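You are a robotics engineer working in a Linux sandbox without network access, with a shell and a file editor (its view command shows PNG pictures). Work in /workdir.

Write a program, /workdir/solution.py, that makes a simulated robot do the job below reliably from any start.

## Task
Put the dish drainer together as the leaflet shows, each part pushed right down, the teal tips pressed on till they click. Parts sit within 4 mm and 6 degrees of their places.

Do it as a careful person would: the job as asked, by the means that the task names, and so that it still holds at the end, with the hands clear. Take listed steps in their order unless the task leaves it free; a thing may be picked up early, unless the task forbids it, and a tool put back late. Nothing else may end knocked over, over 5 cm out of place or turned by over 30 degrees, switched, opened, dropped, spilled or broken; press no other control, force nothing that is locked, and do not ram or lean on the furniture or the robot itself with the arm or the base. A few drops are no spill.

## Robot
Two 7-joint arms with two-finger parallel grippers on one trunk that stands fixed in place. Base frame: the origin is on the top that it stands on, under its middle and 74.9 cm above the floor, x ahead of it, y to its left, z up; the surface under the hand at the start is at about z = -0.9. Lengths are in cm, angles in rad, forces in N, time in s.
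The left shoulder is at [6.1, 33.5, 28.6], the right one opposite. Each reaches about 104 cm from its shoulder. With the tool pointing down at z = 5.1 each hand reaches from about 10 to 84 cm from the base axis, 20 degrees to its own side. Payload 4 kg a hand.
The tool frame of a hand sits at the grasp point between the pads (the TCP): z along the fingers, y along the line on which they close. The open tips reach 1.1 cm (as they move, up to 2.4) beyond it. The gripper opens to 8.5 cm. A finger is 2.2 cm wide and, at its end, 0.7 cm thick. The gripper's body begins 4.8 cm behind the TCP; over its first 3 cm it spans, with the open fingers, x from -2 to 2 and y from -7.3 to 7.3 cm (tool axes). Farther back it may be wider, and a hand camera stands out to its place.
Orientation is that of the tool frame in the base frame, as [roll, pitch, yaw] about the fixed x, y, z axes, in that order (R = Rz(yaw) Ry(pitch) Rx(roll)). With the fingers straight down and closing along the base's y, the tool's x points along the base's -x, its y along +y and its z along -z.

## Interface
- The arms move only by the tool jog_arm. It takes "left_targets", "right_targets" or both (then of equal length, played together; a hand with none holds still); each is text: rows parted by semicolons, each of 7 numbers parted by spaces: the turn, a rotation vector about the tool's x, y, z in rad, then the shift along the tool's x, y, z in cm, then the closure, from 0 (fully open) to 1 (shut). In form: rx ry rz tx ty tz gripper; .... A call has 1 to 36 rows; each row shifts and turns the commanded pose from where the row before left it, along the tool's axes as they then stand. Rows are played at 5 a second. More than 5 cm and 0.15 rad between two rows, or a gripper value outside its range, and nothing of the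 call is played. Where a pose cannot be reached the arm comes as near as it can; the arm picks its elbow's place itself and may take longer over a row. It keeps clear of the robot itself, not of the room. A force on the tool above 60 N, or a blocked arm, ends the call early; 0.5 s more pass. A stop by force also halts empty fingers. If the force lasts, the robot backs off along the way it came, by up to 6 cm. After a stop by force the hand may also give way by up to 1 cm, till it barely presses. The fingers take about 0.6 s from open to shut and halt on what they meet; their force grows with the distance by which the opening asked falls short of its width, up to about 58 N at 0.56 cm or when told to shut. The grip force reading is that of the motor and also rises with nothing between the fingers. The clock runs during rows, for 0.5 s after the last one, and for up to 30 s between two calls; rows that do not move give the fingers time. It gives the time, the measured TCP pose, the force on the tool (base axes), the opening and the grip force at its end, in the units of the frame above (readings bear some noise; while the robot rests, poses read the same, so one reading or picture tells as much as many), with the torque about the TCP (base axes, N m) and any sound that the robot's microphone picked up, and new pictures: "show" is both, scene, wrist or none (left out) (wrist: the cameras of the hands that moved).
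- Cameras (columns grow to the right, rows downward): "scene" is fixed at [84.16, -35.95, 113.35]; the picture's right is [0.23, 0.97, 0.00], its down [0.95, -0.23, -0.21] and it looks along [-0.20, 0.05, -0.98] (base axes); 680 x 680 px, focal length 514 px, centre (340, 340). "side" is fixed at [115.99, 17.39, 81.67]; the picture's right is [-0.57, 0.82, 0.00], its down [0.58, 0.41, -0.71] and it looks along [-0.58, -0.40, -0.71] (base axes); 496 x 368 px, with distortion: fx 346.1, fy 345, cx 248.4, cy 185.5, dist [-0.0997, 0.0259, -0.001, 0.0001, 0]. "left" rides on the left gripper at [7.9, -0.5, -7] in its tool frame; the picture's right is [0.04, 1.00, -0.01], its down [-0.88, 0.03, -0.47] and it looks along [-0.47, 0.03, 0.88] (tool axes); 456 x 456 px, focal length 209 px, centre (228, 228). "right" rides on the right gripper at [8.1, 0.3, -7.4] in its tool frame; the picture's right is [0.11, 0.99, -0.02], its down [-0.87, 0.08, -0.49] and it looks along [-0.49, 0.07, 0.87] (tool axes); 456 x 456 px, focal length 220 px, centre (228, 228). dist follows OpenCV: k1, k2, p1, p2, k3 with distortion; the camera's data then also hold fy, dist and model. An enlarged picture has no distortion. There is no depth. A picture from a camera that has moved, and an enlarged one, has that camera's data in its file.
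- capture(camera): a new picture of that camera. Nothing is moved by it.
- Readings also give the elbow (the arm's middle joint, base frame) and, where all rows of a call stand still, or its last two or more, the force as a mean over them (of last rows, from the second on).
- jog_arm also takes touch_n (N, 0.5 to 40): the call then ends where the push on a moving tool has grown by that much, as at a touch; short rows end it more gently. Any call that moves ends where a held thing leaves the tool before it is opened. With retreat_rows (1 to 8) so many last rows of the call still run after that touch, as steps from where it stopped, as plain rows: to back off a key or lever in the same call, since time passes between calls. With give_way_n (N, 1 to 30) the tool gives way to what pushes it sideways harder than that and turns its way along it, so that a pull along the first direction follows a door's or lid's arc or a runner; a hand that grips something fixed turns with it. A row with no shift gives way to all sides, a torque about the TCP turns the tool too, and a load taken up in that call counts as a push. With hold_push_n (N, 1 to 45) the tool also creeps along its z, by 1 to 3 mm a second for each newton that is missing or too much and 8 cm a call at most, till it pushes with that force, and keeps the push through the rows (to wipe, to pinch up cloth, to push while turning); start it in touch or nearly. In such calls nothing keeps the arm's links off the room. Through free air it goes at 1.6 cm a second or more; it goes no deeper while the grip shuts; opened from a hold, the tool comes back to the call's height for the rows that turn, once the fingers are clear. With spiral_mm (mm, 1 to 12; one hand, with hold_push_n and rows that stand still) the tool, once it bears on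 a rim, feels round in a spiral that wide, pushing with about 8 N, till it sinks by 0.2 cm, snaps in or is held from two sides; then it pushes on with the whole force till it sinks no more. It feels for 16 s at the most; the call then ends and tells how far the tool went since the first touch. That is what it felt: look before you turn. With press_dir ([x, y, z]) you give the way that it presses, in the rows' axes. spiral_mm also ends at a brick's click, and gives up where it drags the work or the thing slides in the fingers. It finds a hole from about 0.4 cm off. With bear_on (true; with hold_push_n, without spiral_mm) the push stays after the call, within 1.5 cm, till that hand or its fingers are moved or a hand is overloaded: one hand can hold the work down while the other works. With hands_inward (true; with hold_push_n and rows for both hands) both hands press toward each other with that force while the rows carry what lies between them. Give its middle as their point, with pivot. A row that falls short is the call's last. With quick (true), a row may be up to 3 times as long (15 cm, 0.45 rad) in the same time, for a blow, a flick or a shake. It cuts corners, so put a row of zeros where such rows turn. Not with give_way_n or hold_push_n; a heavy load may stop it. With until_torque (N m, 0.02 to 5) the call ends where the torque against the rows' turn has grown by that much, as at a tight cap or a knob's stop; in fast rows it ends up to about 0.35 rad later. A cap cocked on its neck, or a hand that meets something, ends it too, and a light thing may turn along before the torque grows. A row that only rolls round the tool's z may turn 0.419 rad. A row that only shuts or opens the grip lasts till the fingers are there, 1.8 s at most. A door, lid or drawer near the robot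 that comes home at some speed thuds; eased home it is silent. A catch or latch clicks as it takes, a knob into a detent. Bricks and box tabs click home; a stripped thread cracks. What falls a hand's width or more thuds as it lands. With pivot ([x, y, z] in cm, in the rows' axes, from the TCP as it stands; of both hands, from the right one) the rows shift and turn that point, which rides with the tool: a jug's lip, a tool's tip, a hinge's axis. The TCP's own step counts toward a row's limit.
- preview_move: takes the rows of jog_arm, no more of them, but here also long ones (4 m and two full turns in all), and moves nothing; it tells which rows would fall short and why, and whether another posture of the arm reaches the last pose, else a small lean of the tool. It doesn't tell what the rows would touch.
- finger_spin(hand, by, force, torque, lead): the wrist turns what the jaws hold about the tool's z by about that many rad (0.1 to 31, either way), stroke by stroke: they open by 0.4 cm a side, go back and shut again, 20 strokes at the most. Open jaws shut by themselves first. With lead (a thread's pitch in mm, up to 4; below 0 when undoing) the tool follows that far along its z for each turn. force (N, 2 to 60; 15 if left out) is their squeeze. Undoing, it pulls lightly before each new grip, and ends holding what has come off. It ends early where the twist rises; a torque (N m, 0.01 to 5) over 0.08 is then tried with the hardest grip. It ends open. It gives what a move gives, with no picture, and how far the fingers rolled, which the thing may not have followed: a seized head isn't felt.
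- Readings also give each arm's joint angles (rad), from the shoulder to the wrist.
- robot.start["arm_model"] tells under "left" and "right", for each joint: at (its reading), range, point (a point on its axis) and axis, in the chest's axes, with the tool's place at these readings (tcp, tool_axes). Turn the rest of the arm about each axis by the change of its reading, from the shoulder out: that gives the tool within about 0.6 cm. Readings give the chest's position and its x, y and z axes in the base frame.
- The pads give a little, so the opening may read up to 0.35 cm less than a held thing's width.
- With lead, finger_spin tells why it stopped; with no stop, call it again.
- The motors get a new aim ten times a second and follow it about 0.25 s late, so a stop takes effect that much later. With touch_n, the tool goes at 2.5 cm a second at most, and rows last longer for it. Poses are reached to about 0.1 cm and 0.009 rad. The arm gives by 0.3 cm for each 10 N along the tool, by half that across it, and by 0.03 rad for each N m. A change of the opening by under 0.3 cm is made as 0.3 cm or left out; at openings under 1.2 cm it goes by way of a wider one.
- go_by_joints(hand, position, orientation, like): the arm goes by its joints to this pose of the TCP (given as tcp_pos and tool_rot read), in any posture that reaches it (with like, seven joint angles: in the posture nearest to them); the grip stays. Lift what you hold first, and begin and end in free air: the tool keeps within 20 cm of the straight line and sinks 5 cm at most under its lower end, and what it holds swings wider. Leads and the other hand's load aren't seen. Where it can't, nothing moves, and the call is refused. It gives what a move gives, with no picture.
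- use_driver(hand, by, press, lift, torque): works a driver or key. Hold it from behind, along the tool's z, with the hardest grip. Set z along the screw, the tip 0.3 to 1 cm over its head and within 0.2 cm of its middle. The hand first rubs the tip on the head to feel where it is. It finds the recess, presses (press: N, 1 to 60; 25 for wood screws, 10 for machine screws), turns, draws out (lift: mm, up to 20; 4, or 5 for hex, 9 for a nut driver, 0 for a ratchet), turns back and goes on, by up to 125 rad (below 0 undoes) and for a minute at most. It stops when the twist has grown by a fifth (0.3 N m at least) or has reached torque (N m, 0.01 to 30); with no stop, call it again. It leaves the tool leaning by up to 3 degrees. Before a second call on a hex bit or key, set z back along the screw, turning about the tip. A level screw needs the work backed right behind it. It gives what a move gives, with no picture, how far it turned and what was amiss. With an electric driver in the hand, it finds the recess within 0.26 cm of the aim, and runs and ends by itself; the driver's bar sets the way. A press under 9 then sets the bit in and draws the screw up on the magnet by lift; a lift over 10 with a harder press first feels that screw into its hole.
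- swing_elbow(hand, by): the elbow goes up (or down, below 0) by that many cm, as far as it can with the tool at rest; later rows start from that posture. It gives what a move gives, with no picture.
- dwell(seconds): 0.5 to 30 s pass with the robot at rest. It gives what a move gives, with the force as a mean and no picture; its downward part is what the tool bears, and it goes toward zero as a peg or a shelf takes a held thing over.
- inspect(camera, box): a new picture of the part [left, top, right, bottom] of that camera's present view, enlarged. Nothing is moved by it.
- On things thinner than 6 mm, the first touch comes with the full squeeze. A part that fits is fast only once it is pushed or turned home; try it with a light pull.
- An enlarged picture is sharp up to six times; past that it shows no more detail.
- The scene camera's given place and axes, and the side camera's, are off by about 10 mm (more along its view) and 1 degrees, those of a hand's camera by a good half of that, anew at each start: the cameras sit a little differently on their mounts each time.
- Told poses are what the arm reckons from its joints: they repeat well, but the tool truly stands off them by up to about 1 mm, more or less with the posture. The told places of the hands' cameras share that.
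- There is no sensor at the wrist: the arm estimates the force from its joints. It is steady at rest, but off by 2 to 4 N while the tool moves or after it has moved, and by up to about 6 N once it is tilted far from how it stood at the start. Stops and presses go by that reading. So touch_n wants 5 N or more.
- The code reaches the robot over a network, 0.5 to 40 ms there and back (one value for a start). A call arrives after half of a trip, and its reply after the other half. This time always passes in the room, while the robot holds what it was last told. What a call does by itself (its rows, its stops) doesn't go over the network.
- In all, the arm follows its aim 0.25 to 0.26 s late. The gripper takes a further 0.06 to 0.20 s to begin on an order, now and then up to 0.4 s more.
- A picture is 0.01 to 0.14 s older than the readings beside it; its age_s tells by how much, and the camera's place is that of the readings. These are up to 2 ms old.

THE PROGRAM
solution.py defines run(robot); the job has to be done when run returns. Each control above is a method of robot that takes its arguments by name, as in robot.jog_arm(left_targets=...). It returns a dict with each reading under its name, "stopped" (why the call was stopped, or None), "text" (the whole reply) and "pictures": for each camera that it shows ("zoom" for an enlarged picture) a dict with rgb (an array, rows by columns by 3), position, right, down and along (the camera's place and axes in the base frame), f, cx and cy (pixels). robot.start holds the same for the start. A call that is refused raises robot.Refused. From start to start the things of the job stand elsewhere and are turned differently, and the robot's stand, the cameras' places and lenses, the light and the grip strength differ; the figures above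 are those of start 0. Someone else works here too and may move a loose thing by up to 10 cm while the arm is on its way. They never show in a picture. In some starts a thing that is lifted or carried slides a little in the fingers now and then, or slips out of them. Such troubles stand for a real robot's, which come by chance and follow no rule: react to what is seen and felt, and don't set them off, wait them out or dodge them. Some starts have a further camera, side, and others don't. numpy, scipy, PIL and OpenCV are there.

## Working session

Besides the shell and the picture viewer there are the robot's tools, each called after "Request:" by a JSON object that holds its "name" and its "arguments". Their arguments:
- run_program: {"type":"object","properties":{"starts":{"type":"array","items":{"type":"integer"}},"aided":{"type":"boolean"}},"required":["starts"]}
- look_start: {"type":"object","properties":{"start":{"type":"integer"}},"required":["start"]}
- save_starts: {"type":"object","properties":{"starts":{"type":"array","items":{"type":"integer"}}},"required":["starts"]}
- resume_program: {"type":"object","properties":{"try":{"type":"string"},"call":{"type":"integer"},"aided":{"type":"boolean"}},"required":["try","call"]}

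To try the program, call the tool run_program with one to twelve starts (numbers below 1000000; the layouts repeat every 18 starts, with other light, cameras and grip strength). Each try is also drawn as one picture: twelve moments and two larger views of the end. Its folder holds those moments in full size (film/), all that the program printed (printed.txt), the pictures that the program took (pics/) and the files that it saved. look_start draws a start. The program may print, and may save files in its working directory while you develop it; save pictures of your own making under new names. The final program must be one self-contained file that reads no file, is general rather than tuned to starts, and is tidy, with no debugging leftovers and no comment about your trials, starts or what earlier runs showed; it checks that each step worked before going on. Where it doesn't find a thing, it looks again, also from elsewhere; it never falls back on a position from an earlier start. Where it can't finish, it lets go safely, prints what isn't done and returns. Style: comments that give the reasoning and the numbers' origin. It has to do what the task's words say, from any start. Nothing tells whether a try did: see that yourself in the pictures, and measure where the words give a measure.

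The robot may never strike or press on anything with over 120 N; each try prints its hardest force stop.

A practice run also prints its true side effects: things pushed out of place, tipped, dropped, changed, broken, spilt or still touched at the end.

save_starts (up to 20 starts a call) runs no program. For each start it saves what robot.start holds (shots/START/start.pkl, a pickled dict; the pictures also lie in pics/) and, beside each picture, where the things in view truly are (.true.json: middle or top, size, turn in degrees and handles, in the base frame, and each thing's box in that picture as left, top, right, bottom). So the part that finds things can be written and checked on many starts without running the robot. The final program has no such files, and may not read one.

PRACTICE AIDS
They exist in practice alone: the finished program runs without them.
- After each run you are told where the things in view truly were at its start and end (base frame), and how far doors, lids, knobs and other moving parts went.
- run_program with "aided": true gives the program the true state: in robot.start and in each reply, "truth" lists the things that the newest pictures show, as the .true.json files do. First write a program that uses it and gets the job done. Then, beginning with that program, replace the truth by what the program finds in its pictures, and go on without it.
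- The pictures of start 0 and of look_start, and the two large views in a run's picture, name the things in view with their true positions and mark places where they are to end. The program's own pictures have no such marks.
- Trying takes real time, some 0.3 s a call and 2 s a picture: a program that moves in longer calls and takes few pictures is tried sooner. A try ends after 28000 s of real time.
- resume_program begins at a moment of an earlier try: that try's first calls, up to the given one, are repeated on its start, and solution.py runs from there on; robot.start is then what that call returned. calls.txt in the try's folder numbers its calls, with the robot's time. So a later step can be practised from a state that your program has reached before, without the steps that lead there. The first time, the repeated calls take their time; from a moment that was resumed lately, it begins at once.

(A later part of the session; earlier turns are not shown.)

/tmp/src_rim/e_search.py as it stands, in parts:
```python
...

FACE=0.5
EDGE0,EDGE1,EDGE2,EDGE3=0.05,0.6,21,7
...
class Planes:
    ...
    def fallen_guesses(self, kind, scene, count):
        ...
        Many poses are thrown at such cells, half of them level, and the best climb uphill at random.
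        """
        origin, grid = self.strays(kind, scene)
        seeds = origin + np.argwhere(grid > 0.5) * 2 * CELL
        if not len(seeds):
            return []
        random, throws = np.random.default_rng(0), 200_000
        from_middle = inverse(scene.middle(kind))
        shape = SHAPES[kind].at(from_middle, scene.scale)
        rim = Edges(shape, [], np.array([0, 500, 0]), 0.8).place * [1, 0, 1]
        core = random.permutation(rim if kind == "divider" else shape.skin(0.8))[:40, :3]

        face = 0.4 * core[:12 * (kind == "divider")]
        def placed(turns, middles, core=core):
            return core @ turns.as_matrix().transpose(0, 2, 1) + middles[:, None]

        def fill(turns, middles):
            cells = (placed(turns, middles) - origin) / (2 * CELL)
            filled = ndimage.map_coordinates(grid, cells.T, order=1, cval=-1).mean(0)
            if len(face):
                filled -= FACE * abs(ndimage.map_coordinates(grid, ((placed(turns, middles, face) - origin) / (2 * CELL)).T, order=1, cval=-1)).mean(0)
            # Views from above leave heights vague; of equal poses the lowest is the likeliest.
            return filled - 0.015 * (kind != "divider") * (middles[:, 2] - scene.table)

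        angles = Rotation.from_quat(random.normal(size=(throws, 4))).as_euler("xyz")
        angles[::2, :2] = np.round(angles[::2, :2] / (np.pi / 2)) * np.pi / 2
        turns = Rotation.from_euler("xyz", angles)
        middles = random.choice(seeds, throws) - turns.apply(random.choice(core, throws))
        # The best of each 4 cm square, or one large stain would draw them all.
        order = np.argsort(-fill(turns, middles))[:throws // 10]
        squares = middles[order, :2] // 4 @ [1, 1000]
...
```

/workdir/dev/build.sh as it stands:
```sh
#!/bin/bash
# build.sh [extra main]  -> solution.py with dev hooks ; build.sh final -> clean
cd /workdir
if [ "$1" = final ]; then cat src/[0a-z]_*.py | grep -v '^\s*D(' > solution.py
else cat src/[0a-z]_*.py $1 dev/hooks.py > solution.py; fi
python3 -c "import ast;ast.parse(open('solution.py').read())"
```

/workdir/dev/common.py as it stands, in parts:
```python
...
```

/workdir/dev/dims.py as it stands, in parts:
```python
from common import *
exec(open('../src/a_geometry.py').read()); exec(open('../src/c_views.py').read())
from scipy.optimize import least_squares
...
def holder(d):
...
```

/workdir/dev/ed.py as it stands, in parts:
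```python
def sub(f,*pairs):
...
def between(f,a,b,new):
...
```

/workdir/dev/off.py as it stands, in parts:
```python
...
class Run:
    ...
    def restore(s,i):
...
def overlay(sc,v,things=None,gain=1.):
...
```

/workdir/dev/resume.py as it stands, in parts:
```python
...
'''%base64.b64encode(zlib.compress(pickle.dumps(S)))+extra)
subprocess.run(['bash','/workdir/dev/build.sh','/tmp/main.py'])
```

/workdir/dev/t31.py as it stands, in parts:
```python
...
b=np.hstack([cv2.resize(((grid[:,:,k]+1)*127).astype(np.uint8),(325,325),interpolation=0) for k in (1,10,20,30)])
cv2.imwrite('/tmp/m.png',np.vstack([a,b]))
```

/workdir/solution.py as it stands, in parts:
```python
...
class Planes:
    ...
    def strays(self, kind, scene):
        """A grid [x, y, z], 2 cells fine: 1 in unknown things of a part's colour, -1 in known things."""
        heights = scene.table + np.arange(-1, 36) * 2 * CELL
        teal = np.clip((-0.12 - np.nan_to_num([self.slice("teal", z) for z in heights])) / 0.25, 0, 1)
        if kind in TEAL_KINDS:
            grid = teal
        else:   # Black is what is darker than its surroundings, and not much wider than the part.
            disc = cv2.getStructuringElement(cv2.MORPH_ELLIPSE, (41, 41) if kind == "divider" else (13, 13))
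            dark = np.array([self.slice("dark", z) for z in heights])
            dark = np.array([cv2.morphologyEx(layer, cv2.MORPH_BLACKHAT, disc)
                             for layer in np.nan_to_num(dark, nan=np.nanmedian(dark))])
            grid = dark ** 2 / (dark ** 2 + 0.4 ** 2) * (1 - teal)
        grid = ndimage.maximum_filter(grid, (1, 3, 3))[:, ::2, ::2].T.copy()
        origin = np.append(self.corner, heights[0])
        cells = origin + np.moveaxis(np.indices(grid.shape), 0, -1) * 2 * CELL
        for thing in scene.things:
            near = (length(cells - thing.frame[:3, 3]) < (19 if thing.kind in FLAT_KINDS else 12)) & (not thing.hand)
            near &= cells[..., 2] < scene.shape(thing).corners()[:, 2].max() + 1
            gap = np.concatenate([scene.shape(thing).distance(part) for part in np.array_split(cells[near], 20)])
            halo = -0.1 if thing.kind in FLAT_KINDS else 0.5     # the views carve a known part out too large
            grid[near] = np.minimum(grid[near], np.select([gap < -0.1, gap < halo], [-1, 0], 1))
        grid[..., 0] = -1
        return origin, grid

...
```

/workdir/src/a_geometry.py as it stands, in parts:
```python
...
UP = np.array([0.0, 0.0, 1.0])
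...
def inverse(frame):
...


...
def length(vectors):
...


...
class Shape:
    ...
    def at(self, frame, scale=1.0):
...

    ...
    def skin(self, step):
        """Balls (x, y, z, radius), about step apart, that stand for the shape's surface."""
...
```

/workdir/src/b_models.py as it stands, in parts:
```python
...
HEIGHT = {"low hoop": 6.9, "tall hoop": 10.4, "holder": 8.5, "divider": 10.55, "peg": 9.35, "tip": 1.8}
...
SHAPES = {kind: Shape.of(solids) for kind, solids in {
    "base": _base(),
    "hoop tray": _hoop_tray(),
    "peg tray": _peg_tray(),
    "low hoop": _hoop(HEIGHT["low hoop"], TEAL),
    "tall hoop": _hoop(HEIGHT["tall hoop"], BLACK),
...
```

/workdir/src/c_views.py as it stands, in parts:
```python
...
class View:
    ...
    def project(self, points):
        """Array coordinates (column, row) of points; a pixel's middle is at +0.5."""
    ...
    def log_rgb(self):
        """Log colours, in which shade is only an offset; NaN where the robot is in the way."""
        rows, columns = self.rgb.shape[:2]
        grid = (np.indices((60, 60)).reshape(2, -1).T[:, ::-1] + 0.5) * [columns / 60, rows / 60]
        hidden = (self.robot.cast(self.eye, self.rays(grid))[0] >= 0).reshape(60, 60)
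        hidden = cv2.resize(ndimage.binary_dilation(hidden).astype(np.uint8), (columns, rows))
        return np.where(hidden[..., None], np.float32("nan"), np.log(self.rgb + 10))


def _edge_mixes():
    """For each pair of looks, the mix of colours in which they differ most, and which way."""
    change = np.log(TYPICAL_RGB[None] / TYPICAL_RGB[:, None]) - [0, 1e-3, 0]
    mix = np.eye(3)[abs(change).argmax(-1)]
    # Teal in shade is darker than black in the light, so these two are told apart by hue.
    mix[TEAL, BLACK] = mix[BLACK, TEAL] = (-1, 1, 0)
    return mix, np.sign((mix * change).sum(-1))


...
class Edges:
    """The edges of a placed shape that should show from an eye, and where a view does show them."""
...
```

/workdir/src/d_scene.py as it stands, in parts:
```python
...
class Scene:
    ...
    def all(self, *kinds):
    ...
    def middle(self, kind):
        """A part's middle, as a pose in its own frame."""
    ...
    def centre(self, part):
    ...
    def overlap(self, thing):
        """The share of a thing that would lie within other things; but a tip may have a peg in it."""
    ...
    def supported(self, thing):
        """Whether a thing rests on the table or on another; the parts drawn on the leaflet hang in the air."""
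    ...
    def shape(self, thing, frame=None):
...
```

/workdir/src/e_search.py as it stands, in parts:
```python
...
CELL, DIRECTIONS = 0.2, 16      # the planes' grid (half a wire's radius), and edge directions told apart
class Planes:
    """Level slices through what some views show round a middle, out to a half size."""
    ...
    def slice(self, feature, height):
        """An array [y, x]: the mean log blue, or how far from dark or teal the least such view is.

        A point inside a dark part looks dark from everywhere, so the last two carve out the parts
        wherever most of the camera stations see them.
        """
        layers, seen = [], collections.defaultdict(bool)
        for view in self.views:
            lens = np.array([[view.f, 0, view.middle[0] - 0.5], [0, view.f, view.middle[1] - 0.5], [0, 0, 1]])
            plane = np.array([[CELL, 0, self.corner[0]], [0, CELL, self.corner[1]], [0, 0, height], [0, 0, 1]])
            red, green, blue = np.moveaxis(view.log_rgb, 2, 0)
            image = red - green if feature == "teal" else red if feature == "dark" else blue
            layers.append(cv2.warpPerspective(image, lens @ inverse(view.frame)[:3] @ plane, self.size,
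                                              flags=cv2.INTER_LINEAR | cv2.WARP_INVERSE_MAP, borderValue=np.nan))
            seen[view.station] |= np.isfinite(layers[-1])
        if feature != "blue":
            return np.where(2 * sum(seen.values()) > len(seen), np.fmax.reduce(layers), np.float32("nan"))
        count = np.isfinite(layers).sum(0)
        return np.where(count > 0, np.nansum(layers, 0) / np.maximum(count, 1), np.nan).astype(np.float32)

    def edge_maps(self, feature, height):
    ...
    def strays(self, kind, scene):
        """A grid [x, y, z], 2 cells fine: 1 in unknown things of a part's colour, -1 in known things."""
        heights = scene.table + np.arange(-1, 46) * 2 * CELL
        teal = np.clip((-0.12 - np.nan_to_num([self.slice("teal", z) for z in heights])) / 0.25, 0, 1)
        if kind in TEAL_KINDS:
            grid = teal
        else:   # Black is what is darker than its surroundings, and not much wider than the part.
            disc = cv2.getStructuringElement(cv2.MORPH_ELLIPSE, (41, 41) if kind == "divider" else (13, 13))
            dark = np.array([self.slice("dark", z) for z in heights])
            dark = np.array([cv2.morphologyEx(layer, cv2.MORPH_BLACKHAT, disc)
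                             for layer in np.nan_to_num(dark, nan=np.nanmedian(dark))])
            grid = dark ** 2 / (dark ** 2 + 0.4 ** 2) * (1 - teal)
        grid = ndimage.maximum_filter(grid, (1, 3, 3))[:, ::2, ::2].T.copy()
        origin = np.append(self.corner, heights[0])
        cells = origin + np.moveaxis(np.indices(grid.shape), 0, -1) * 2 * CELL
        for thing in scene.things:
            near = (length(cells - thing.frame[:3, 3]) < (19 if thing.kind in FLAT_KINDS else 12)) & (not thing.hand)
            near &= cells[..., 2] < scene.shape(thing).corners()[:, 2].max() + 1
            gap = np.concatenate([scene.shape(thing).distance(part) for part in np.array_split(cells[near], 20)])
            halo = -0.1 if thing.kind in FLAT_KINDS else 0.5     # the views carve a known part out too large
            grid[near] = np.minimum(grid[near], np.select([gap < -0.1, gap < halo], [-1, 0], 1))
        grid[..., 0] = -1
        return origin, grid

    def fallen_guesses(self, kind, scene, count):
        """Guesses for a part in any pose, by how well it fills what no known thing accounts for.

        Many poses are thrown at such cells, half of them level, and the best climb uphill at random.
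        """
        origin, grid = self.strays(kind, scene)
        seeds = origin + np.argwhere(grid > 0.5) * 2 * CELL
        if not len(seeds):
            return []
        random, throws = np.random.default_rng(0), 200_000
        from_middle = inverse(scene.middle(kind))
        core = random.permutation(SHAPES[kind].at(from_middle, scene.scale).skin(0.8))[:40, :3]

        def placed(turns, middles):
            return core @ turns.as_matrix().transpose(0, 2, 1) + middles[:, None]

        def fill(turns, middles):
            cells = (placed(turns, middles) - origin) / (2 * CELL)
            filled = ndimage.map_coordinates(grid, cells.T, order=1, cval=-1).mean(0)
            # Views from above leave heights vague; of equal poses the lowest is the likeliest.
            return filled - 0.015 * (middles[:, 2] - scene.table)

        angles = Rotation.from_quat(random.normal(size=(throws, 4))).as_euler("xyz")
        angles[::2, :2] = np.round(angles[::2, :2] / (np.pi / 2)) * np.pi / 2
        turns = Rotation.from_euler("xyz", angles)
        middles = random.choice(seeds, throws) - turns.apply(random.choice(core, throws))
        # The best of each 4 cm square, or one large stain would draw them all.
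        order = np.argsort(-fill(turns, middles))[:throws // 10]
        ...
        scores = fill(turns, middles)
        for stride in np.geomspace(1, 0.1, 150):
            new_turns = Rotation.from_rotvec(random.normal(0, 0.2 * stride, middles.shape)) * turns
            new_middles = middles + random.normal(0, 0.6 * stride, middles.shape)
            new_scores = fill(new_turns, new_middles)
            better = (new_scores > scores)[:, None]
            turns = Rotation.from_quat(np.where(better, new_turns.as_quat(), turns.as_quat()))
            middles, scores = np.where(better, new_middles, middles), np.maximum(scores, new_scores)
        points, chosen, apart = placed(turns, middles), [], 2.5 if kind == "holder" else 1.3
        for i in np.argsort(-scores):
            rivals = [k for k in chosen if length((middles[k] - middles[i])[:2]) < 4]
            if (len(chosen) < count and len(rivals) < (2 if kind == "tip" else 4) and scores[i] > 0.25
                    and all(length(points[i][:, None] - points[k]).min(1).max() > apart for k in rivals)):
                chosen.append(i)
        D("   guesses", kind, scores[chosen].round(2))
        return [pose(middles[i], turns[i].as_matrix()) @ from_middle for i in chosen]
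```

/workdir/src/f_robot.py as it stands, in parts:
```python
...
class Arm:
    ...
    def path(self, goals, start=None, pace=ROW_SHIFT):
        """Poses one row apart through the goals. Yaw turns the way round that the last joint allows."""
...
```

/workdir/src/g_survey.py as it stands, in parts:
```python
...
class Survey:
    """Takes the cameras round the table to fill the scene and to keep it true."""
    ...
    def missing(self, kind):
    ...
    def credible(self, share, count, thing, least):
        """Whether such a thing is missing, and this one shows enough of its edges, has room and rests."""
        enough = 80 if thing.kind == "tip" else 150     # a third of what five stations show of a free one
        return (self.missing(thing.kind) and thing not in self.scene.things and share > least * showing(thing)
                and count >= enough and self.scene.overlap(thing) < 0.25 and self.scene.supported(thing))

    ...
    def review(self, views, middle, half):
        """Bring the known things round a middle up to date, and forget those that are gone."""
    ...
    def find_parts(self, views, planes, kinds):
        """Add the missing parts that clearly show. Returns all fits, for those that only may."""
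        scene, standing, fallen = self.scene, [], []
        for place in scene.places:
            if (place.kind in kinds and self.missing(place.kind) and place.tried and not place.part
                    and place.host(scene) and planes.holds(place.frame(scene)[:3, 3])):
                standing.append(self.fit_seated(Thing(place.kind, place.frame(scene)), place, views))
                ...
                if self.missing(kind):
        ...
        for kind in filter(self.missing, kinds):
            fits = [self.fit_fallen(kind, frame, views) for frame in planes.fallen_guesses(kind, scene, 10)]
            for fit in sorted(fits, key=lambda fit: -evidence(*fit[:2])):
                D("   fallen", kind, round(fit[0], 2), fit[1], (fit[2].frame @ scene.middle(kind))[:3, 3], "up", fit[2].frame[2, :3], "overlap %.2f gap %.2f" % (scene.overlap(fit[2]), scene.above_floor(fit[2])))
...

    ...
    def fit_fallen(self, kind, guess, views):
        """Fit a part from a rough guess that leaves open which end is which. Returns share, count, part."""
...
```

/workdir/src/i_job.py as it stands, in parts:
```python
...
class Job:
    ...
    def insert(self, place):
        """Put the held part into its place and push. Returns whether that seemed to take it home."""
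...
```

```bash
cd /workdir/dev; cp /tmp/src_rim/* ../src/; cat > /tmp/e7.py <<'EOF'
import sys; sys.path.insert(0,'/workdir/dev')
from ed import *
sub('src/e_search.py',
('''        points, chosen, apart =''','''        if kind == "divider" and ORI:
            edges = Edges(shape, [], np.array([0, 500, 0]), 0.8)
            here = placed(turns, middles, edges.place * [1, 0, 1])
            there = placed(turns, middles, (edges.place + 0.1 * np.cross(edges.out, [0, 1, 0])) * [1, 0, 1])
            votes = []
            for view in self.views:
                a = view.project(here)
                way = np.exp(-2j * np.angle((view.project(there) - a) @ [1, 1j]))
                rows, columns = np.gradient(view.log_rgb, axis=(0, 1))
                tensor = ndimage.gaussian_filter(((columns + 1j * rows) ** 2).sum(2), ORI)
                tensor /= abs(tensor) + ORI1 ** 2
                got = cv2.remap(np.dstack([tensor.real, tensor.imag]).astype("float32"), a.astype("float32"), None, cv2.INTER_NEAREST, borderValue=(np.nan, np.nan)) @ [1, 1j]
                votes.append(-(got * way).real)
            scores = np.nanmean(votes, (0, 2)) + ORI2 * scores
        points, chosen, apart ='''),
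('FACE=0.5','FACE=0;ORI,ORI1,ORI2=2.5,0.04,0.5'))
EOF
python3 /tmp/e7.py;  (python3 t30.py 2>&1 | grep -v "tray\|Warn" | cut -c1-110 > /tmp/o1 &  python3 t30.py FACE=0.4 2>&1 | grep -v "tray\|Warn" | cut -c1-110 > /tmp/o2; wait); cat /tmp/o1; echo; cat /tmp/o2
```

```text
  tensor /= abs(tensor) + ORI1 ** 2
057_start104 182 [52.1 11.5 10.5]
   guesses divider [1.   0.94 0.92 0.92 0.9  0.89 0.88 0.88 0.87 0.86 0.86 0.85 0.85 0.84 0.84 0.83 0.82 0.81 
      21 [52.4 12.3 11.7] [ 0.8 -0.1 -0.6] -> 0.99 800 [52.1 11.5 10.5] [ 0.74  0.01 -0.67]
057_start104 202 [52.1 11.5 10.5]
   guesses divider [0.94 0.9  0.89 0.89 0.87 0.86 0.85 0.85 0.85 0.84 0.84 0.84 0.84 0.84 0.83 0.81 0.81 0.8  
      22 [53.1 12.8  9.3] [ 0.1  0.2 -1. ] -> 0.36 573 [53.2 12.9  9. ] [ 0.16  0.18 -0.97]
057_start104 222 [52.1 11.5 10.5]
   guesses divider [0.9  0.89 0.88 0.87 0.87 0.86 0.86 0.85 0.84 0.84 0.84 0.83 0.83 0.83 0.82 0.81 0.81 0.81 
015_start7 202 [61.2 11.6  1.1]
   guesses divider [1.39 1.22 1.17 1.16 1.14 1.14 1.13 1.13 1.12 1.12 1.12 1.11 1.11 1.1  1.09 1.09 1.09 1.09 
      0 [61.1 11.6  1.3] [ 0.   1.  -0.2] -> 0.87 594 [61.2 11.6  1.1] [ 0.01  0.98 -0.21]
015_start7 408 [60.1 10.8  1. ]
   guesses divider [1.33 1.04 1.02 1.02 1.   0.98 0.96 0.95 0.94 0.93 0.93 0.93 0.91 0.91 0.9  0.9  0.9  0.87 
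      0 [60.3 10.9  1.3] [-0.   1.  -0.2] -> 0.87 482 [60.1 10.8  1. ] [-0.01  0.98 -0.19]
029_start43 77 [ 17.2 -66.1  -0.5]
   guesses divider [1.28 1.06 0.99 0.98 0.96 0.94 0.94 0.94 0.93 0.87 0.87 0.87 0.87 0.86 0.86 0.84 0.83 0.77 
      0 [ 17.2 -66.1  -0.2] [-0. -1.  0.] -> 0.93 494 [ 17.2 -66.1  -0.5] [-0. -1. -0.]
031_start43 1164 [38.8 -5.9 -0.4]
   guesses divider [1.36 1.04 1.01 1.   0.99 0.96 0.95 0.95 0.94 0.92 0.9  0.89 0.89 0.86 0.86 0.84 0.83 0.82 
      0 [38.8 -5.9 -0.3] [-0. -1.  0.] -> 0.86 876 [38.8 -5.9 -0.4] [ 0. -1.  0.]
044_start77 259 [51.3 26.5  1. ]
   guesses divider [1.4  0.97 0.94 0.93 0.93 0.92 0.91 0.91 0.91 0.91 0.9  0.9  0.9  0.89 0.89 0.89 0.88 0.88 
      0 [51.2 26.5  1.2] [0.4 0.9 0.1] -> 0.81 695 [51.3 26.4  0.9] [0.29 0.95 0.08]
044_start77 304 [40.  45.7 -0.6]
   guesses divider [1.45 1.08 0.97 0.9  0.89 0.88 0.87 0.86 0.85 0.84 0.84 0.82 0.81 0.8  0.8  0.79 0.79 0.78 
      0 [39.9 45.6 -0.7] [-0.  1.  0.] -> 0.97 886 [40.  45.7 -0.6] [-0.  1. -0.]
033_start53 50 [67.8 34.2  5.5]
   guesses divider [1.22 0.93 0.89 0.88 0.88 0.87 0.87 0.86 0.85 0.85 0.85 0.83 0.83 0.83 0.82 0.82 0.82 0.82 
      0 [67.8 34.1  5.8] [-0.  -0.1  1. ] -> 0.84 577 [67.8 34.2  5.5] [ 0.   -0.11  0.99]
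023_start43 183 [39.4 -8.3 13.5]
   guesses divider [1.01 0.96 0.95 0.93 0.91 0.91 0.9  0.9  0.89 0.89 0.89 0.89 0.88 0.88 0.88 0.88 0.87 0.87 

  tensor /= abs(tensor) + ORI1 ** 2
057_start104 182 [52.1 11.5 10.5]
   guesses divider [1.11 0.92 0.83 0.82 0.82 0.78 0.77 0.74 0.74 0.72 0.72 0.71 0.71 0.71 0.7  0.7  0.7  0.69 
      0 [52.  11.4 10.3] [ 0.7 -0.  -0.7] -> 0.99 800 [52.1 11.5 10.5] [ 0.74  0.01 -0.67]
057_start104 202 [52.1 11.5 10.5]
   guesses divider [0.84 0.82 0.8  0.8  0.78 0.78 0.76 0.76 0.76 0.75 0.74 0.73 0.73 0.72 0.72 0.71 0.71 0.71 
      0 [52.  11.9 10.3] [ 0.7 -0.  -0.7] -> 0.97 678 [52.1 11.5 10.4] [ 0.74  0.01 -0.67]
057_start104 222 [52.1 11.5 10.5]
   guesses divider [0.87 0.84 0.81 0.79 0.78 0.76 0.76 0.75 0.74 0.73 0.73 0.73 0.72 0.72 0.72 0.72 0.7  0.7  
015_start7 202 [61.2 11.6  1.1]
   guesses divider [1.39 1.04 1.03 1.03 1.02 0.98 0.98 0.97 0.96 0.95 0.93 0.93 0.93 0.93 0.92 0.92 0.91 0.91 
      0 [61.1 11.6  1.3] [ 0.  -1.  -0.2] -> 0.87 594 [61.2 11.6  1.1] [-0.01 -0.98 -0.21]
015_start7 408 [60.1 10.8  1. ]
   guesses divider [1.28 0.91 0.9  0.89 0.85 0.85 0.84 0.84 0.83 0.83 0.82 0.82 0.82 0.8  0.77 0.73 0.73 0.73 
      0 [60.3 10.9  1.3] [-0.1  1.  -0.2] -> 0.87 482 [60.1 10.8  1. ] [-0.01  0.98 -0.19]
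029_start43 77 [ 17.2 -66.1  -0.5]
   guesses divider [1.28 0.95 0.94 0.92 0.89 0.8  0.79 0.77 0.75 0.75 0.74 0.71 0.71 0.71 0.69 0.69 0.68 0.67 
      0 [ 17.2 -66.1  -0.4] [-0. -1. -0.] -> 0.93 494 [ 17.2 -66.1  -0.5] [-0. -1. -0.]
031_start43 1164 [38.8 -5.9 -0.4]
   guesses divider [1.37 1.02 1.   0.99 0.91 0.88 0.87 0.84 0.81 0.79 0.78 0.78 0.76 0.76 0.76 0.75 0.75 0.75 
      0 [38.8 -5.9 -0.3] [ 0. -1.  0.] -> 0.86 876 [38.8 -5.9 -0.4] [ 0. -1.  0.]
044_start77 259 [51.3 26.5  1. ]
   guesses divider [1.4  0.92 0.89 0.86 0.84 0.83 0.81 0.81 0.81 0.8  0.79 0.79 0.79 0.78 0.78 0.77 0.77 0.77 
      0 [51.2 26.6  1.2] [-0.3 -1.   0.1] -> 0.81 692 [51.3 26.4  0.9] [-0.29 -0.95  0.08]
044_start77 304 [40.  45.7 -0.6]
   guesses divider [1.45 1.07 0.86 0.84 0.82 0.78 0.77 0.74 0.73 0.69 0.69 0.69 0.68 0.67 0.66 0.65 0.65 0.65 
      0 [39.9 45.7 -0.5] [-0. -1.  0.] -> 0.97 884 [40.  45.7 -0.6] [ 0. -1. -0.]
033_start53 50 [67.8 34.2  5.5]
   guesses divider [1.17 0.82 0.78 0.78 0.78 0.77 0.76 0.76 0.75 0.75 0.75 0.73 0.72 0.72 0.71 0.71 0.71 0.7  
      0 [67.7 34.   6. ] [0.  0.1 1. ] -> 0.84 577 [67.8 34.2  5.5] [-0.    0.11  0.99]
023_start43 183 [39.4 -8.3 13.5]
   guesses divider [0.93 0.93 0.9  0.85 0.85 0.84 0.83 0.83 0.82 0.81 0.8  0.79 0.78 0.77 0.77 0.76 0.75 0.75 
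      20 [39.4 -8.3 12.4] [0.  0.1 1. ] -> 0.98 590 [39.5 -8.3 13.3] [0.   0.02 1.  ]
```

```bash
cd /workdir/dev; cp /tmp/src_060/* ../src/; cat > /tmp/e8.py <<'EOF'
import sys; sys.path.insert(0,'/workdir/dev')
from ed import *
sub('src/c_views.py',('''        return np.where(hidden[..., None], np.float32("nan"), np.log(self.rgb + 10))
''','''        return np.where(hidden[..., None], np.float32("nan"), np.log(self.rgb + 10))

    @functools.cached_property
    def rims(self):
        """How clearly an edge passes within 3 pixels (0 to 1) with a plain face beside it, which print lacks."""
        rise = np.nan_to_num(ndimage.gaussian_gradient_magnitude(self.log_rgb, 1, axes=(0, 1)) ** 2).sum(2)
        clear = cv2.dilate(rise / (rise + 0.05 ** 2), cv2.getStructuringElement(cv2.MORPH_ELLIPSE, (7, 7)))
        clear -= ndimage.minimum_filter(cv2.blur(clear, (21, 21)), 32)
        return np.where(np.isnan(self.log_rgb[..., 0]), np.float32("nan"), clear)
'''))
sub('src/e_search.py',
('''        """An array [y, x]: the mean log blue, or how far from dark or teal the least such view is.
''','''        """An array [y, x]: the views' mean log blue or rims, or how far from dark or teal the least such view is.
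'''),
('''            image = red - green if feature == "teal" else red if feature == "dark" else blue
''','''            image = view.rims if feature == "rims" else {"teal": red - green, "dark": red, "blue": blue}[feature]
'''),
('''        if feature != "blue":
            return np.where(2 * sum(seen.values()) > len(seen), np.fmax.reduce(layers), np.float32("nan"))
        count = np.isfinite(layers).sum(0)
        return np.where(count > 0, np.nansum(layers, 0) / np.maximum(count, 1), np.nan).astype(np.float32)
''','''        merged = (np.fmax.reduce(layers) if feature in ("dark", "teal")
                  else np.nansum(layers, 0) / np.maximum(np.isfinite(layers).sum(0), 1))
        known = 2 * sum(seen.values()) > (0 if feature == "blue" else len(seen))
        return np.where(known, merged, np.nan).astype(np.float32)
'''),
('np.arange(-1, 36) * 2 * CELL','np.arange(-1, 46) * 2 * CELL    # up to a part that is perched on others'),
('''        else:   # Black is what is darker than its surroundings, and not much wider than the part.
            disc = cv2.getStructuringElement(cv2.MORPH_ELLIPSE, (41, 41) if kind == "divider" else (13, 13))
''','''        elif kind == "divider":     # its broad faces may glint or pass for shadows, but its rim shows from all sides
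            grid = np.clip(2 * np.nan_to_num([self.slice("rims", z) for z in heights]) - 0.6, 0, 1)
        else:   # Black is what is darker than its surroundings, and not much wider than the part.
            disc = cv2.getStructuringElement(cv2.MORPH_ELLIPSE, (13, 13))
'''),
('''        core = random.permutation(SHAPES[kind].at(from_middle, scene.scale).skin(0.8))[:40, :3]

        def placed(turns, middles):
            return core @ turns.as_matrix().transpose(0, 2, 1) + middles[:, None]

        def fill(turns, middles):
            cells = (placed(turns, middles) - origin) / (2 * CELL)
            filled = ndimage.map_coordinates(grid, cells.T, order=1, cval=-1).mean(0)
''','''        shape = SHAPES[kind].at(from_middle, scene.scale)
        core = (Edges(shape, [], np.array([0, 500, 0]), 0.8).place * [1, 0, 1] if kind == "divider"
                else random.permutation(shape.skin(0.8))[:40, :3])

        def placed(turns, middles, points=core):
            return points @ turns.as_matrix().transpose(0, 2, 1) + middles[:, None]

        def grid_at(points):
            return ndimage.map_coordinates(grid, (points - origin).T / (2 * CELL), order=1, cval=-1)

        def fill(turns, middles):
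            filled = grid_at(placed(turns, middles)).mean(0)
            if kind == "divider":   # within its rim it is plain
                return filled - 0.4 * abs(grid_at(placed(turns, middles, 0.4 * core[::3]))).mean(0)
'''))
sub('src/g_survey.py',
('''            fits = [self.fit_fallen(kind, frame, views) for frame in planes.fallen_guesses(kind, scene, 10)]
''','''            guesses = planes.fallen_guesses(kind, scene, 30 if kind == "divider" else 10)    # rims are everywhere
            fits = [self.fit_fallen(kind, frame, views) for frame in guesses]
'''))
EOF
python3 /tmp/e8.py; python3 t30.py 2>&1 | grep -v "tray\|Warn" | cut -c1-110
cat > t32.py <<'EOF'
# false dividers: searches in which the divider is known, with it kept as an obstacle
from off import *
import off,re
off.D=lambda *a: None
part=int(sys.argv[1])
for d in sorted(glob.glob('/workdir/runs/0[45]7_start*'))[part::2]:
    name=os.path.basename(d); S=re.findall(r'SEARCH \[(.*?), (.*?)\] (\d+) 20',open(d+'/dev.txt').read())
    r=Run(name)
    for x,y,n0 in (S[2:4] or S[:1]):
        n0=int(n0); mid=np.array([float(x),float(y),0]); sc=r.scene; r.restore(min(n0+20,len(r.meta)-1))
        views=[r.view(i) for i in range(n0,n0+20)]
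        views=sum([views[i:i+4] for i in range(16,-1,-4)],[])
        for i in range(0,20,4):
            for v in views[i:i+4]: v.shift=views[i].shift
        class R: scene=sc
        sv=Survey(R); sv.review(views,mid,15); pl=Planes(views,mid,21); t=time.time()
        F=[sv.fit_fallen('divider',q,views) for q in pl.fallen_guesses('divider',sc,30)]
        F=sorted([f for f in F if f[1]>=150 and sc.overlap(f[2])<.25 and sc.supported(f[2])],key=lambda f:-f[0])[:2]
        print(name,n0,'%.0fs'%(time.time()-t),*['| %.2f %d %s'%(f[0],f[1],sc.centre(f[2]).round(1)) for f in F],flush=True)
EOF
```

```text
057_start104 182 [52.1 11.5 10.5]
   guesses divider [0.74 0.73 0.73 0.72 0.67 0.67 0.67 0.66 0.66 0.65 0.64 0.64 0.64 0.61 0.61 0.61 0.59 0.56 
      13 [52.7 10.6 10.4] [-0.3 -0.2 -0.9] -> 0.28 635 [52.7 11.1 11. ] [-0.29  0.07  0.95]
      22 [52.4 11.8 11.3] [ 0.8 -0.1 -0.6] -> 0.99 798 [52.1 11.5 10.5] [ 0.74  0.01 -0.67]
057_start104 202 [52.1 11.5 10.5]
   guesses divider [0.65 0.63 0.61 0.61 0.6  0.59 0.59 0.59 0.58 0.58 0.58 0.57 0.57 0.57 0.57 0.57 0.56 0.56 
      25 [50.4 10.7  7.5] [0.2 0.1 1. ] -> 0.17 495 [50.5 10.9  7.5] [ 0.38 -0.03 -0.93]
057_start104 222 [52.1 11.5 10.5]
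   guesses divider [0.77 0.71 0.7  0.7  0.69 0.69 0.67 0.66 0.66 0.65 0.65 0.64 0.64 0.63 0.62 0.62 0.62 0.61 
      19 [54.1 10.2  8.4] [ 0.3 -0.   0.9] -> 0.22 481 [53.9 10.4  8.5] [ 0.3  -0.    0.95]
      20 [53.9 10.4  8.1] [-0.1 -0.   1. ] -> 0.22 543 [53.7 10.1  8.1] [-0.08 -0.01 -1.  ]
015_start7 202 [61.2 11.6  1.1]
   guesses divider [0.99 0.81 0.78 0.78 0.7  0.69 0.69 0.69 0.68 0.67 0.67 0.66 0.66 0.65 0.65 0.64 0.64 0.63 
      0 [61.2 11.6  1.3] [-0.   1.  -0.2] -> 0.87 594 [61.2 11.6  1.1] [ 0.01  0.98 -0.21]
015_start7 408 [60.1 10.8  1. ]
   guesses divider [0.83 0.76 0.72 0.71 0.66 0.61 0.61 0.6  0.6  0.59 0.56 0.56 0.56 0.56 0.55 0.54 0.53 0.53 
      0 [60.4 10.9  1.3] [ 0.   1.  -0.2] -> 0.87 482 [60.1 10.8  1. ] [-0.01  0.98 -0.19]
029_start43 77 [ 17.2 -66.1  -0.5]
   guesses divider [0.93 0.77 0.74 0.73 0.73 0.73 0.67 0.64 0.6  0.6  0.59 0.58 0.58 0.56 0.55 0.55 0.54 0.53 
      0 [ 17.1 -66.   -0.3] [-0.1 -1.   0. ] -> 0.93 494 [ 17.2 -66.1  -0.5] [-0. -1. -0.]
031_start43 1164 [38.8 -5.9 -0.4]
   guesses divider [0.99 0.92 0.89 0.89 0.88 0.82 0.82 0.78 0.73 0.73 0.73 0.72 0.71 0.7  0.7  0.69 0.69 0.68 
      0 [38.9 -6.  -0.2] [-0.   1.   0.1] -> 0.86 876 [38.8 -5.9 -0.4] [-0.  1.  0.]
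044_start77 259 [51.3 26.5  1. ]
   guesses divider [0.99 0.83 0.81 0.79 0.7  0.7  0.7  0.69 0.69 0.69 0.68 0.67 0.66 0.65 0.64 0.63 0.62 0.62 
      0 [51.4 26.5  1.2] [-0.3 -1.   0.1] -> 0.81 692 [51.3 26.4  0.9] [-0.29 -0.95  0.08]
044_start77 304 [40.  45.7 -0.6]
   guesses divider [1.   0.85 0.83 0.81 0.51 0.49 0.48 0.47 0.47 0.45 0.45 0.45 0.45 0.44 0.44 0.44 0.44 0.43 
      0 [39.9 45.7 -0.6] [ 0.1 -1.  -0. ] -> 0.97 884 [40.  45.7 -0.6] [ 0. -1. -0.]
033_start53 50 [67.8 34.2  5.5]
   guesses divider [0.82 0.7  0.67 0.66 0.65 0.64 0.64 0.63 0.61 0.61 0.6  0.59 0.59 0.58 0.56 0.56 0.56 0.55 
      0 [67.6 34.1  5.8] [0.  0.1 1. ] -> 0.83 577 [67.8 34.2  5.5] [0.   0.12 0.99]
023_start43 183 [39.4 -8.3 13.5]
   guesses divider [0.9  0.83 0.74 0.71 0.71 0.7  0.69 0.69 0.67 0.67 0.66 0.66 0.66 0.66 0.65 0.65 0.65 0.65 
      26 [39.5 -8.4 12.3] [-0.  -0.1 -1. ] -> 0.97 589 [39.5 -8.3 13.3] [0.   0.02 1.  ]
```

```bash
cd /workdir/dev; export OMP_NUM_THREADS=1 OPENBLAS_NUM_THREADS=1; (timeout 560 python3 t32.py 0 > /tmp/o1 2>&1 & timeout 560 python3 t32.py 1 > /tmp/o2 2>&1; wait); cat /tmp/o1 /tmp/o2 | cut -c1-140
```

```text
047_start79 50 27s | 0.49 297 [64.1 14.4  1.4] | 0.49 359 [61.1 15.   2.3]
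047_start84 50 29s | 0.54 584 [55.3 28.3  2.9] | 0.50 458 [54.5 14.1  2.5]
047_start86 196 32s | 0.50 627 [33.5 11.7  4.6] | 0.46 534 [62.4 14.1  2.9]
047_start86 221 25s | 0.53 379 [11.5 59.5  2.1] | 0.52 512 [14.3 60.1  1.5]
047_start88 201 34s | 0.47 592 [28.2  6.3  4.9] | 0.44 573 [28.9  6.6  4.3]
047_start88 221 33s | 0.50 593 [26.5 11.   4.4] | 0.50 580 [30.2  2.4  4.9]
047_start90 50 30s | 0.61 381 [64.2 13.7  2. ] | 0.55 384 [65.  13.6  1.9]
057_start100 50 30s | 0.48 555 [53.8  9.4  1.7] | 0.47 508 [45.5  8.2  3.4]
057_start102 50 28s | 0.50 404 [64.3 10.9  4.4] | 0.49 250 [49.7  0.8  3.3]
057_start104 182 22s | 0.99 799 [52.1 11.5 10.4] | 0.98 794 [52.1 11.4 10.4]
057_start104 202 24s | 0.54 290 [52.7 19.6  3.4] | 0.52 622 [63.   8.4  3.3]
057_start93 132 25s | 0.54 541 [66.9 -6.2  4.1] | 0.51 557 [54.8 -7.5  3.8]
057_start95 168 28s | 0.53 556 [69.7 31.5  0.6] | 0.53 566 [69.7 29.3  0.5]
057_start95 203 28s | 0.52 528 [69.3 20.2 -0.5] | 0.52 531 [69.3 20.3 -0.5]
057_start97 274 29s | 0.69 518 [38.5 -8.2  8.6] | 0.42 448 [ 31.5 -21.6   6.8]
047_start83 50 33s | 0.58 439 [59.9 19.1  4.6] | 0.58 548 [64.8 19.   4.4]
047_start85 50 29s | 0.55 500 [68.6 28.6  2.6] | 0.50 442 [66.5 28.9  2.2]
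047_start87 50 25s | 0.66 688 [48.4 27.9  9. ] | 0.66 711 [50.5 28.7  8.9]
047_start89 145 31s | 0.48 611 [38.1 -9.9  3.3] | 0.43 619 [ 41.7 -15.    0.6]
047_start89 180 27s | 0.30 487 [ 37.9 -25.    5.6] | 0.29 650 [ 34.2 -33.6   5.8]
047_start91 50 33s | 0.66 689 [47.5 29.4  8. ] | 0.66 702 [49.4 30.6  8. ]
057_start101 50 33s | 0.61 346 [61.9 38.5  1.8] | 0.55 437 [65.3 19.4  5.7]
057_start103 181 32s | 0.63 464 [67.8 10.7  5.3] | 0.55 254 [68.  12.5  4.8]
057_start92 221 32s | 0.50 369 [27.8  8.3  5. ] | 0.46 532 [49.7 -6.   3.4]
057_start92 241 26s | 0.47 412 [42.4 14.8  6.3] | 0.44 368 [40.5 15.   6.3]
057_start94 218 29s | 0.68 778 [56.8 30.3  8.8] | 0.60 448 [71.9 29.4  2.8]
057_start96 50 23s | 0.50 543 [67.5 19.6  1.4] | 0.45 410 [44.1  9.   3.6]
057_start99 145 28s | 0.57 573 [ 59.3 -25.3   3.5] | 0.55 595 [ 59.1 -23.9   3.5]
```

```bash
cd /workdir/dev; cat > /tmp/e9.py <<'EOF'
import sys; sys.path.insert(0,'/workdir/dev')
from ed import *
between('src/c_views.py','''        """How clearly an edge passes within 3 pixels''','''

def _edge_mixes''','''        """For each pixel the edge near it, as a complex number: how clear it is (0 to 1), and twice its direction.

        Only an edge with a plain face beside it counts, which leaves out print.
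        """
        down, right = np.gradient(self.log_rgb, axis=(0, 1))
        edge = ndimage.gaussian_filter(np.nan_to_num((down - 1j * right) ** 2).sum(2), 2.5)
        clear = abs(edge) / (abs(edge) + 0.04 ** 2)
        clear -= ndimage.minimum_filter(cv2.blur(clear, (21, 21)), 32)
        return np.where(np.isnan(down[..., 0]), np.nan, np.maximum(clear, 0) * np.exp(1j * np.angle(edge)))
''')
sub('src/e_search.py',
('image = view.rims if','image = abs(view.rims) if'),
('''    def fallen_guesses(self''','''    def along_rims(self, points, onward):
        """For each row of points, how well the rims that show at them run toward the onward points (-1 to 1)."""
        votes = []
        for view in self.views:
            pixels = view.project(points)
            rims = ndimage.map_coordinates(view.rims, pixels.T[::-1], order=0, cval=np.nan).T
            votes.append((rims * np.exp(-2j * np.angle((view.project(onward) - pixels) @ [1, 1j]))).real)
        return np.nansum(votes, (0, 2)) / np.maximum(np.isfinite(votes).sum((0, 2)), 1)

    def fallen_guesses(self'''),
('''        core = (Edges(shape, [], np.array([0, 500, 0]), 0.8).place * [1, 0, 1] if kind == "divider"
                else random.permutation(shape.skin(0.8))[:40, :3])
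''','''        rim = Edges(shape, [], np.array([0, 500, 0]), 0.8)
        core = rim.place * [1, 0, 1] if kind == "divider" else random.permutation(shape.skin(0.8))[:40, :3]
'''),
('''        points, chosen, apart = placed(turns, middles), [], 2.5 if kind == "holder" else 1.3
''','''        points, chosen, apart = placed(turns, middles), [], 2.5 if kind == "holder" else 1.3
        if kind == "divider":
            scores += 2 * self.along_rims(points, placed(turns, middles, core + np.cross(rim.out, [0, 0.1, 0])))
'''))
sub('src/g_survey.py',
('''            guesses = planes.fallen_guesses(kind, scene, 30 if kind == "divider" else 10)    # rims are everywhere
            fits = [self.fit_fallen(kind, frame, views) for frame in guesses]
''','''            fits = [self.fit_fallen(kind, frame, views) for frame in planes.fallen_guesses(kind, scene, 10)]
'''),
('''        return (self.missing(thing.kind) and thing not''','''        for holder in self.scene.all("holder") * (thing.kind == "divider"):
            across = inverse(holder.frame) @ thing.frame @ self.scene.middle("divider")
            if abs(across[2, 1]) > 0.95 and length(across[:3, 3] - HEIGHT["holder"] * self.scene.scale * UP) < 1.8:
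                return False    # the holder's dark mouth has just the divider's size
        return (self.missing(thing.kind) and thing not'''))
EOF
python3 /tmp/e9.py; python3 t30.py 2>&1 | grep -v "tray" | cut -c1-110
```

```text
057_start104 182 [52.1 11.5 10.5]
   guesses divider [1.79 1.67 1.57 1.49 1.43 1.42 1.36 1.36 1.32 1.31 1.31 1.26 1.26 1.26 1.24 1.23 1.21 1.21 
      3 [52.2 11.8 10.7] [ 0.7 -0.  -0.7] -> 0.99 800 [52.1 11.5 10.5] [ 0.74  0.01 -0.67]
057_start104 202 [52.1 11.5 10.5]
   guesses divider [1.51 1.46 1.44 1.44 1.44 1.43 1.42 1.39 1.39 1.39 1.37 1.37 1.37 1.37 1.36 1.33 1.32 1.31 
057_start104 222 [52.1 11.5 10.5]
   guesses divider [1.54 1.46 1.45 1.45 1.42 1.42 1.42 1.39 1.39 1.39 1.38 1.33 1.33 1.33 1.32 1.3  1.3  1.28 
      19 [52.1 12.4 11.3] [-0.7 -0.   0.7] -> 0.96 482 [52.2 11.6 10.5] [-0.74 -0.   -0.67]
015_start7 202 [61.2 11.6  1.1]
   guesses divider [2.69 2.   1.92 1.91 1.85 1.84 1.83 1.79 1.78 1.77 1.76 1.75 1.75 1.75 1.72 1.71 1.71 1.71 
      0 [61.1 11.6  1.3] [-0.  -1.  -0.2] -> 0.87 594 [61.2 11.6  1.1] [-0.01 -0.98 -0.21]
015_start7 408 [60.1 10.8  1. ]
   guesses divider [2.29 1.68 1.68 1.65 1.63 1.62 1.62 1.62 1.59 1.59 1.59 1.53 1.5  1.49 1.48 1.44 1.43 1.34 
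      0 [60.4 10.9  1.3] [-0.   1.  -0.1] -> 0.87 482 [60.1 10.8  1. ] [-0.01  0.98 -0.19]
029_start43 77 [ 17.2 -66.1  -0.5]
   guesses divider [2.47 1.8  1.75 1.69 1.6  1.6  1.43 1.39 1.39 1.38 1.35 1.35 1.34 1.33 1.26 1.25 1.23 1.23 
      0 [ 17.1 -66.1  -0.4] [ 0. -1. -0.] -> 0.93 494 [ 17.2 -66.1  -0.5] [-0. -1. -0.]
031_start43 1164 [38.8 -5.9 -0.4]
   guesses divider [2.63 2.   1.89 1.76 1.75 1.74 1.53 1.52 1.52 1.5  1.47 1.44 1.42 1.39 1.37 1.35 1.35 1.32 
      0 [38.8 -5.9 -0.3] [-0.  1.  0.] -> 0.86 876 [38.8 -5.9 -0.4] [-0.  1.  0.]
044_start77 259 [51.3 26.5  1. ]
   guesses divider [2.63 1.82 1.66 1.66 1.53 1.5  1.49 1.49 1.48 1.47 1.47 1.46 1.46 1.43 1.41 1.39 1.39 1.39 
      0 [51.3 26.5  1.3] [0.3 1.  0.1] -> 0.81 695 [51.3 26.4  0.9] [0.29 0.95 0.08]
044_start77 304 [40.  45.7 -0.6]
   guesses divider [2.79 2.12 1.68 1.67 1.43 1.42 1.4  1.36 1.35 1.35 1.34 1.33 1.3  1.29 1.27 1.26 1.26 1.25 
      0 [39.8 45.7 -0.6] [-0. -1.  0.] -> 0.97 884 [40.  45.7 -0.6] [ 0. -1. -0.]
033_start53 50 [67.8 34.2  5.5]
   guesses divider [2.05 1.48 1.41 1.37 1.37 1.36 1.35 1.35 1.35 1.35 1.34 1.31 1.3  1.29 1.28 1.27 1.27 1.26 
      0 [67.7 34.1  5.8] [-0.   0.1  1. ] -> 0.83 577 [67.8 34.2  5.5] [-0.    0.12  0.99]
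023_start43 183 [39.4 -8.3 13.5]
   guesses divider [1.98 1.62 1.62 1.58 1.56 1.54 1.53 1.53 1.51 1.47 1.46 1.4  1.4  1.39 1.39 1.39 1.39 1.38 
```

```bash
cd /workdir/dev; cat /tmp/x_stop.py; python3 resume.py 057_start104:377 /tmp/x_stop.py 2>&1 | tail -3; grep -c _Proxy ../solution.py
```

```text
_xfill=Job.fill
def _xf(self,place,attempts=ATTEMPTS):
    if place.kind=='peg': raise Trouble('test over')
    return _xfill(self,place,min(attempts,3))
Job.fill=_xf
2
```

Request:
{"name": "resume_program", "arguments": {"try": "057_start104", "call": 377}}

```text
start 104: the program ran to its end; ended at 778 s after 166 calls; force stops 0; side effects: none; picture: runs/061_start104/film.png
truly, at the start (base frame, cm): drainer base middle [55.1, 6.4, 1.0], turned 92.0 degrees; tall black hoop middle [57.3, -27.6, 5.0], turned -137.0 degrees; tall black hoop middle [69.6, -20.5, 5.0], turned 135.0 degrees; tall black hoop middle [61.6, -16.3, 5.0], turned -91.0 degrees; low teal hoop middle [68.7, -30.7, 3.3], turned 57.0 degrees; low teal hoop middle [60.0, -23.1, 3.3], turned -160.0 degrees; low teal hoop middle [67.8, -25.3, 3.3], turned 96.0 degrees; black peg middle [64.1, 36.6, 4.4], turned 18.0 degrees; black peg middle [61.8, 33.7, 4.4], turned -151.0 degrees; black peg middle [55.5, 29.2, 4.4], turned 130.0 degrees; black peg middle [52.0, 30.0, 4.4], turned 51.0 degrees; cutlery holder middle [50.1, 39.5, 4.0], turned -26.0 degrees; black divider middle [56.7, 46.1, 5.0], turned 126.0 degrees; teal tip middle [59.9, 42.1, 0.8], turned -9.0 degrees; teal tip middle [59.0, 36.5, 0.8], turned 62.0 degrees; teal tip middle [55.0, 34.7, 0.8], turned 63.0 degrees
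truly, at the end (base frame, cm): drainer base middle [55.1, 6.4, 1.0], turned 91.0 degrees; tall black hoop middle [52.5, -3.3, 5.8], turned -89.0 degrees; tall black hoop middle [52.5, -5.9, 5.8], turned 91.0 degrees; tall black hoop middle [52.4, -0.6, 5.8], turned -89.0 degrees; low teal hoop middle [52.2, 7.4, 4.1], turned 92.0 degrees; low teal hoop middle [52.2, 4.8, 4.1], turned -89.0 degrees; low teal hoop middle [52.3, 2.1, 4.1], turned 91.0 degrees; black peg middle [64.1, 36.6, 4.4], turned 18.0 degrees; black peg middle [61.8, 33.7, 4.4], turned -151.0 degrees; black peg middle [55.5, 29.2, 4.4], turned 130.0 degrees; black peg middle [52.0, 30.0, 4.4], turned 51.0 degrees; cutlery holder middle [51.9, 15.9, 4.9], turned -89.0 degrees; black divider middle [52.1, 11.5, 10.5], turned -89.0 degrees; teal tip middle [59.9, 42.1, 0.8], turned -9.0 degrees; teal tip middle [59.0, 36.5, 0.8], turned 62.0 degrees; teal tip middle [55.0, 34.7, 0.8], turned 63.0 degrees
Trying anew, as no divider was found that can be taken.
Trying anew, as no divider was found that can be taken.
Trying anew, as no divider was found that can be taken.
Giving up, as a divider could not be fitted.
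Not fitted: 1 x divider, 4 x peg, 4 x tip
```

```bash
cd /workdir/dev; bash build.sh; grep -v "fallen" ../runs/061_start104/dev.txt | cut -c1-150 | head -40
```

```text
   0.0 #0 TROUBLE no divider was found that can be taken
 529.3 #27 SEARCH [55.147, 6.361] 0 20
 529.3 #27    guesses divider [1.48 1.47 1.47 1.46 1.44 1.43 1.41 1.4  1.39 1.39]
 581.6 #53 SEARCH [63.222, -2.049] 20 20
 581.6 #53    guesses divider [2.   1.7  1.68 1.66 1.64 1.61 1.57 1.51 1.5  1.49]
 627.6 #78 SEARCH [53.947, -7.797] 40 20
 627.6 #78    guesses divider [1.56 1.56 1.5  1.48 1.48 1.47 1.47 1.41 1.37 1.37]
 672.5 #103 SEARCH [64.272, -23.579] 60 20
 672.5 #103    guesses divider [1.59 1.59 1.52 1.47 1.46 1.46 1.45 1.44 1.43 1.42]
 706.4 #128 SEARCH [73.022, -26.027] 80 20
 706.4 #128    guesses divider [1.69 1.64 1.63 1.6  1.57 1.52 1.51 1.5  1.48 1.47]
 706.4 #128   FOUND divider 0.83 368 [ 74.929 -22.151  -1.345] up [ 0.989 -0.025  0.146]
 706.4 #128   missing {}
 706.4 #128   RELAY 0
 728.8 #130   SPOT right [ 41.149 -39.609  -0.509] 0.1
 728.8 #130   RELAY 1
 736.0 #133   SPOT left [37.149 52.391 -0.509] 0.1
 736.0 #133   REMOVAL divider
 736.0 #133 TROUBLE no divider was found that can be taken
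 759.4 #159 SEARCH [74.929, -22.151] 102 20
 759.4 #159   missing {}
 759.4 #159   RELAY 0
 765.5 #161   SPOT right [ 41.149 -39.609  -0.509] 0.1
 765.5 #161   RELAY 1
 772.2 #164   SPOT left [37.149 52.391 -0.509] 0.1
 772.2 #164   REMOVAL divider
 772.2 #164 TROUBLE no divider was found that can be taken
 777.9 #165 real 1024 s; calls 284 s of which pictures 56 s (124)
```

```bash
cd /workdir/dev; grep "fallen" ../runs/061_start104/dev.txt | sort -k5 -r | cut -c1-150 | head -8; cat > t33.py <<'EOF'
from off import *
r=Run('061_start104'); r.restore(101); sc=r.scene; t=sc.all('divider')[0]; ims=[]
for n in range(102,122):
    v=r.view(n)
    if len(sc.edges(t,v))>15: ims.append(overlay(sc,v,[t]))
cv2.imwrite('/tmp/m.png',np.hstack(ims[::2][:4])[...,::-1])
EOF
python3 t33.py
```

```text
 706.4 #128    fallen divider 0.83 368 [ 73.927 -27.041  -0.608] up [ 0.989 -0.025  0.146] overlap 0.12 gap -3.61
 706.4 #128    fallen divider 0.81 332 [ 74.714 -23.083  -0.7  ] up [ 0.991 -0.022  0.133] overlap 0.53 gap -3.64
 706.4 #128    fallen divider 0.79 370 [ 73.562 -28.997  -0.642] up [-0.994  0.037  0.102] overlap 0.74 gap -3.44
 706.4 #128    fallen divider 0.64 434 [ 73.708 -28.022   0.479] up [-0.959  0.027  0.283] overlap 0.70 gap -3.12
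 581.6 #53    fallen divider 0.56 601 [59.583 -7.561  4.683] up [ 0.634  0.136 -0.762] overlap 0.00 gap 0.54
 581.6 #53    fallen divider 0.56 533 [53.947 -7.797  4.053] up [ 0.697 -0.139  0.704] overlap 0.00 gap -0.60
 581.6 #53    fallen divider 0.56 427 [77.209 12.172  1.646] up [0.949 0.315 0.001] overlap 0.00 gap -0.14
 706.4 #128    fallen divider 0.54 561 [ 73.577 -28.349   2.459] up [-0.883  0.021  0.469] overlap 0.33 gap -1.88
```

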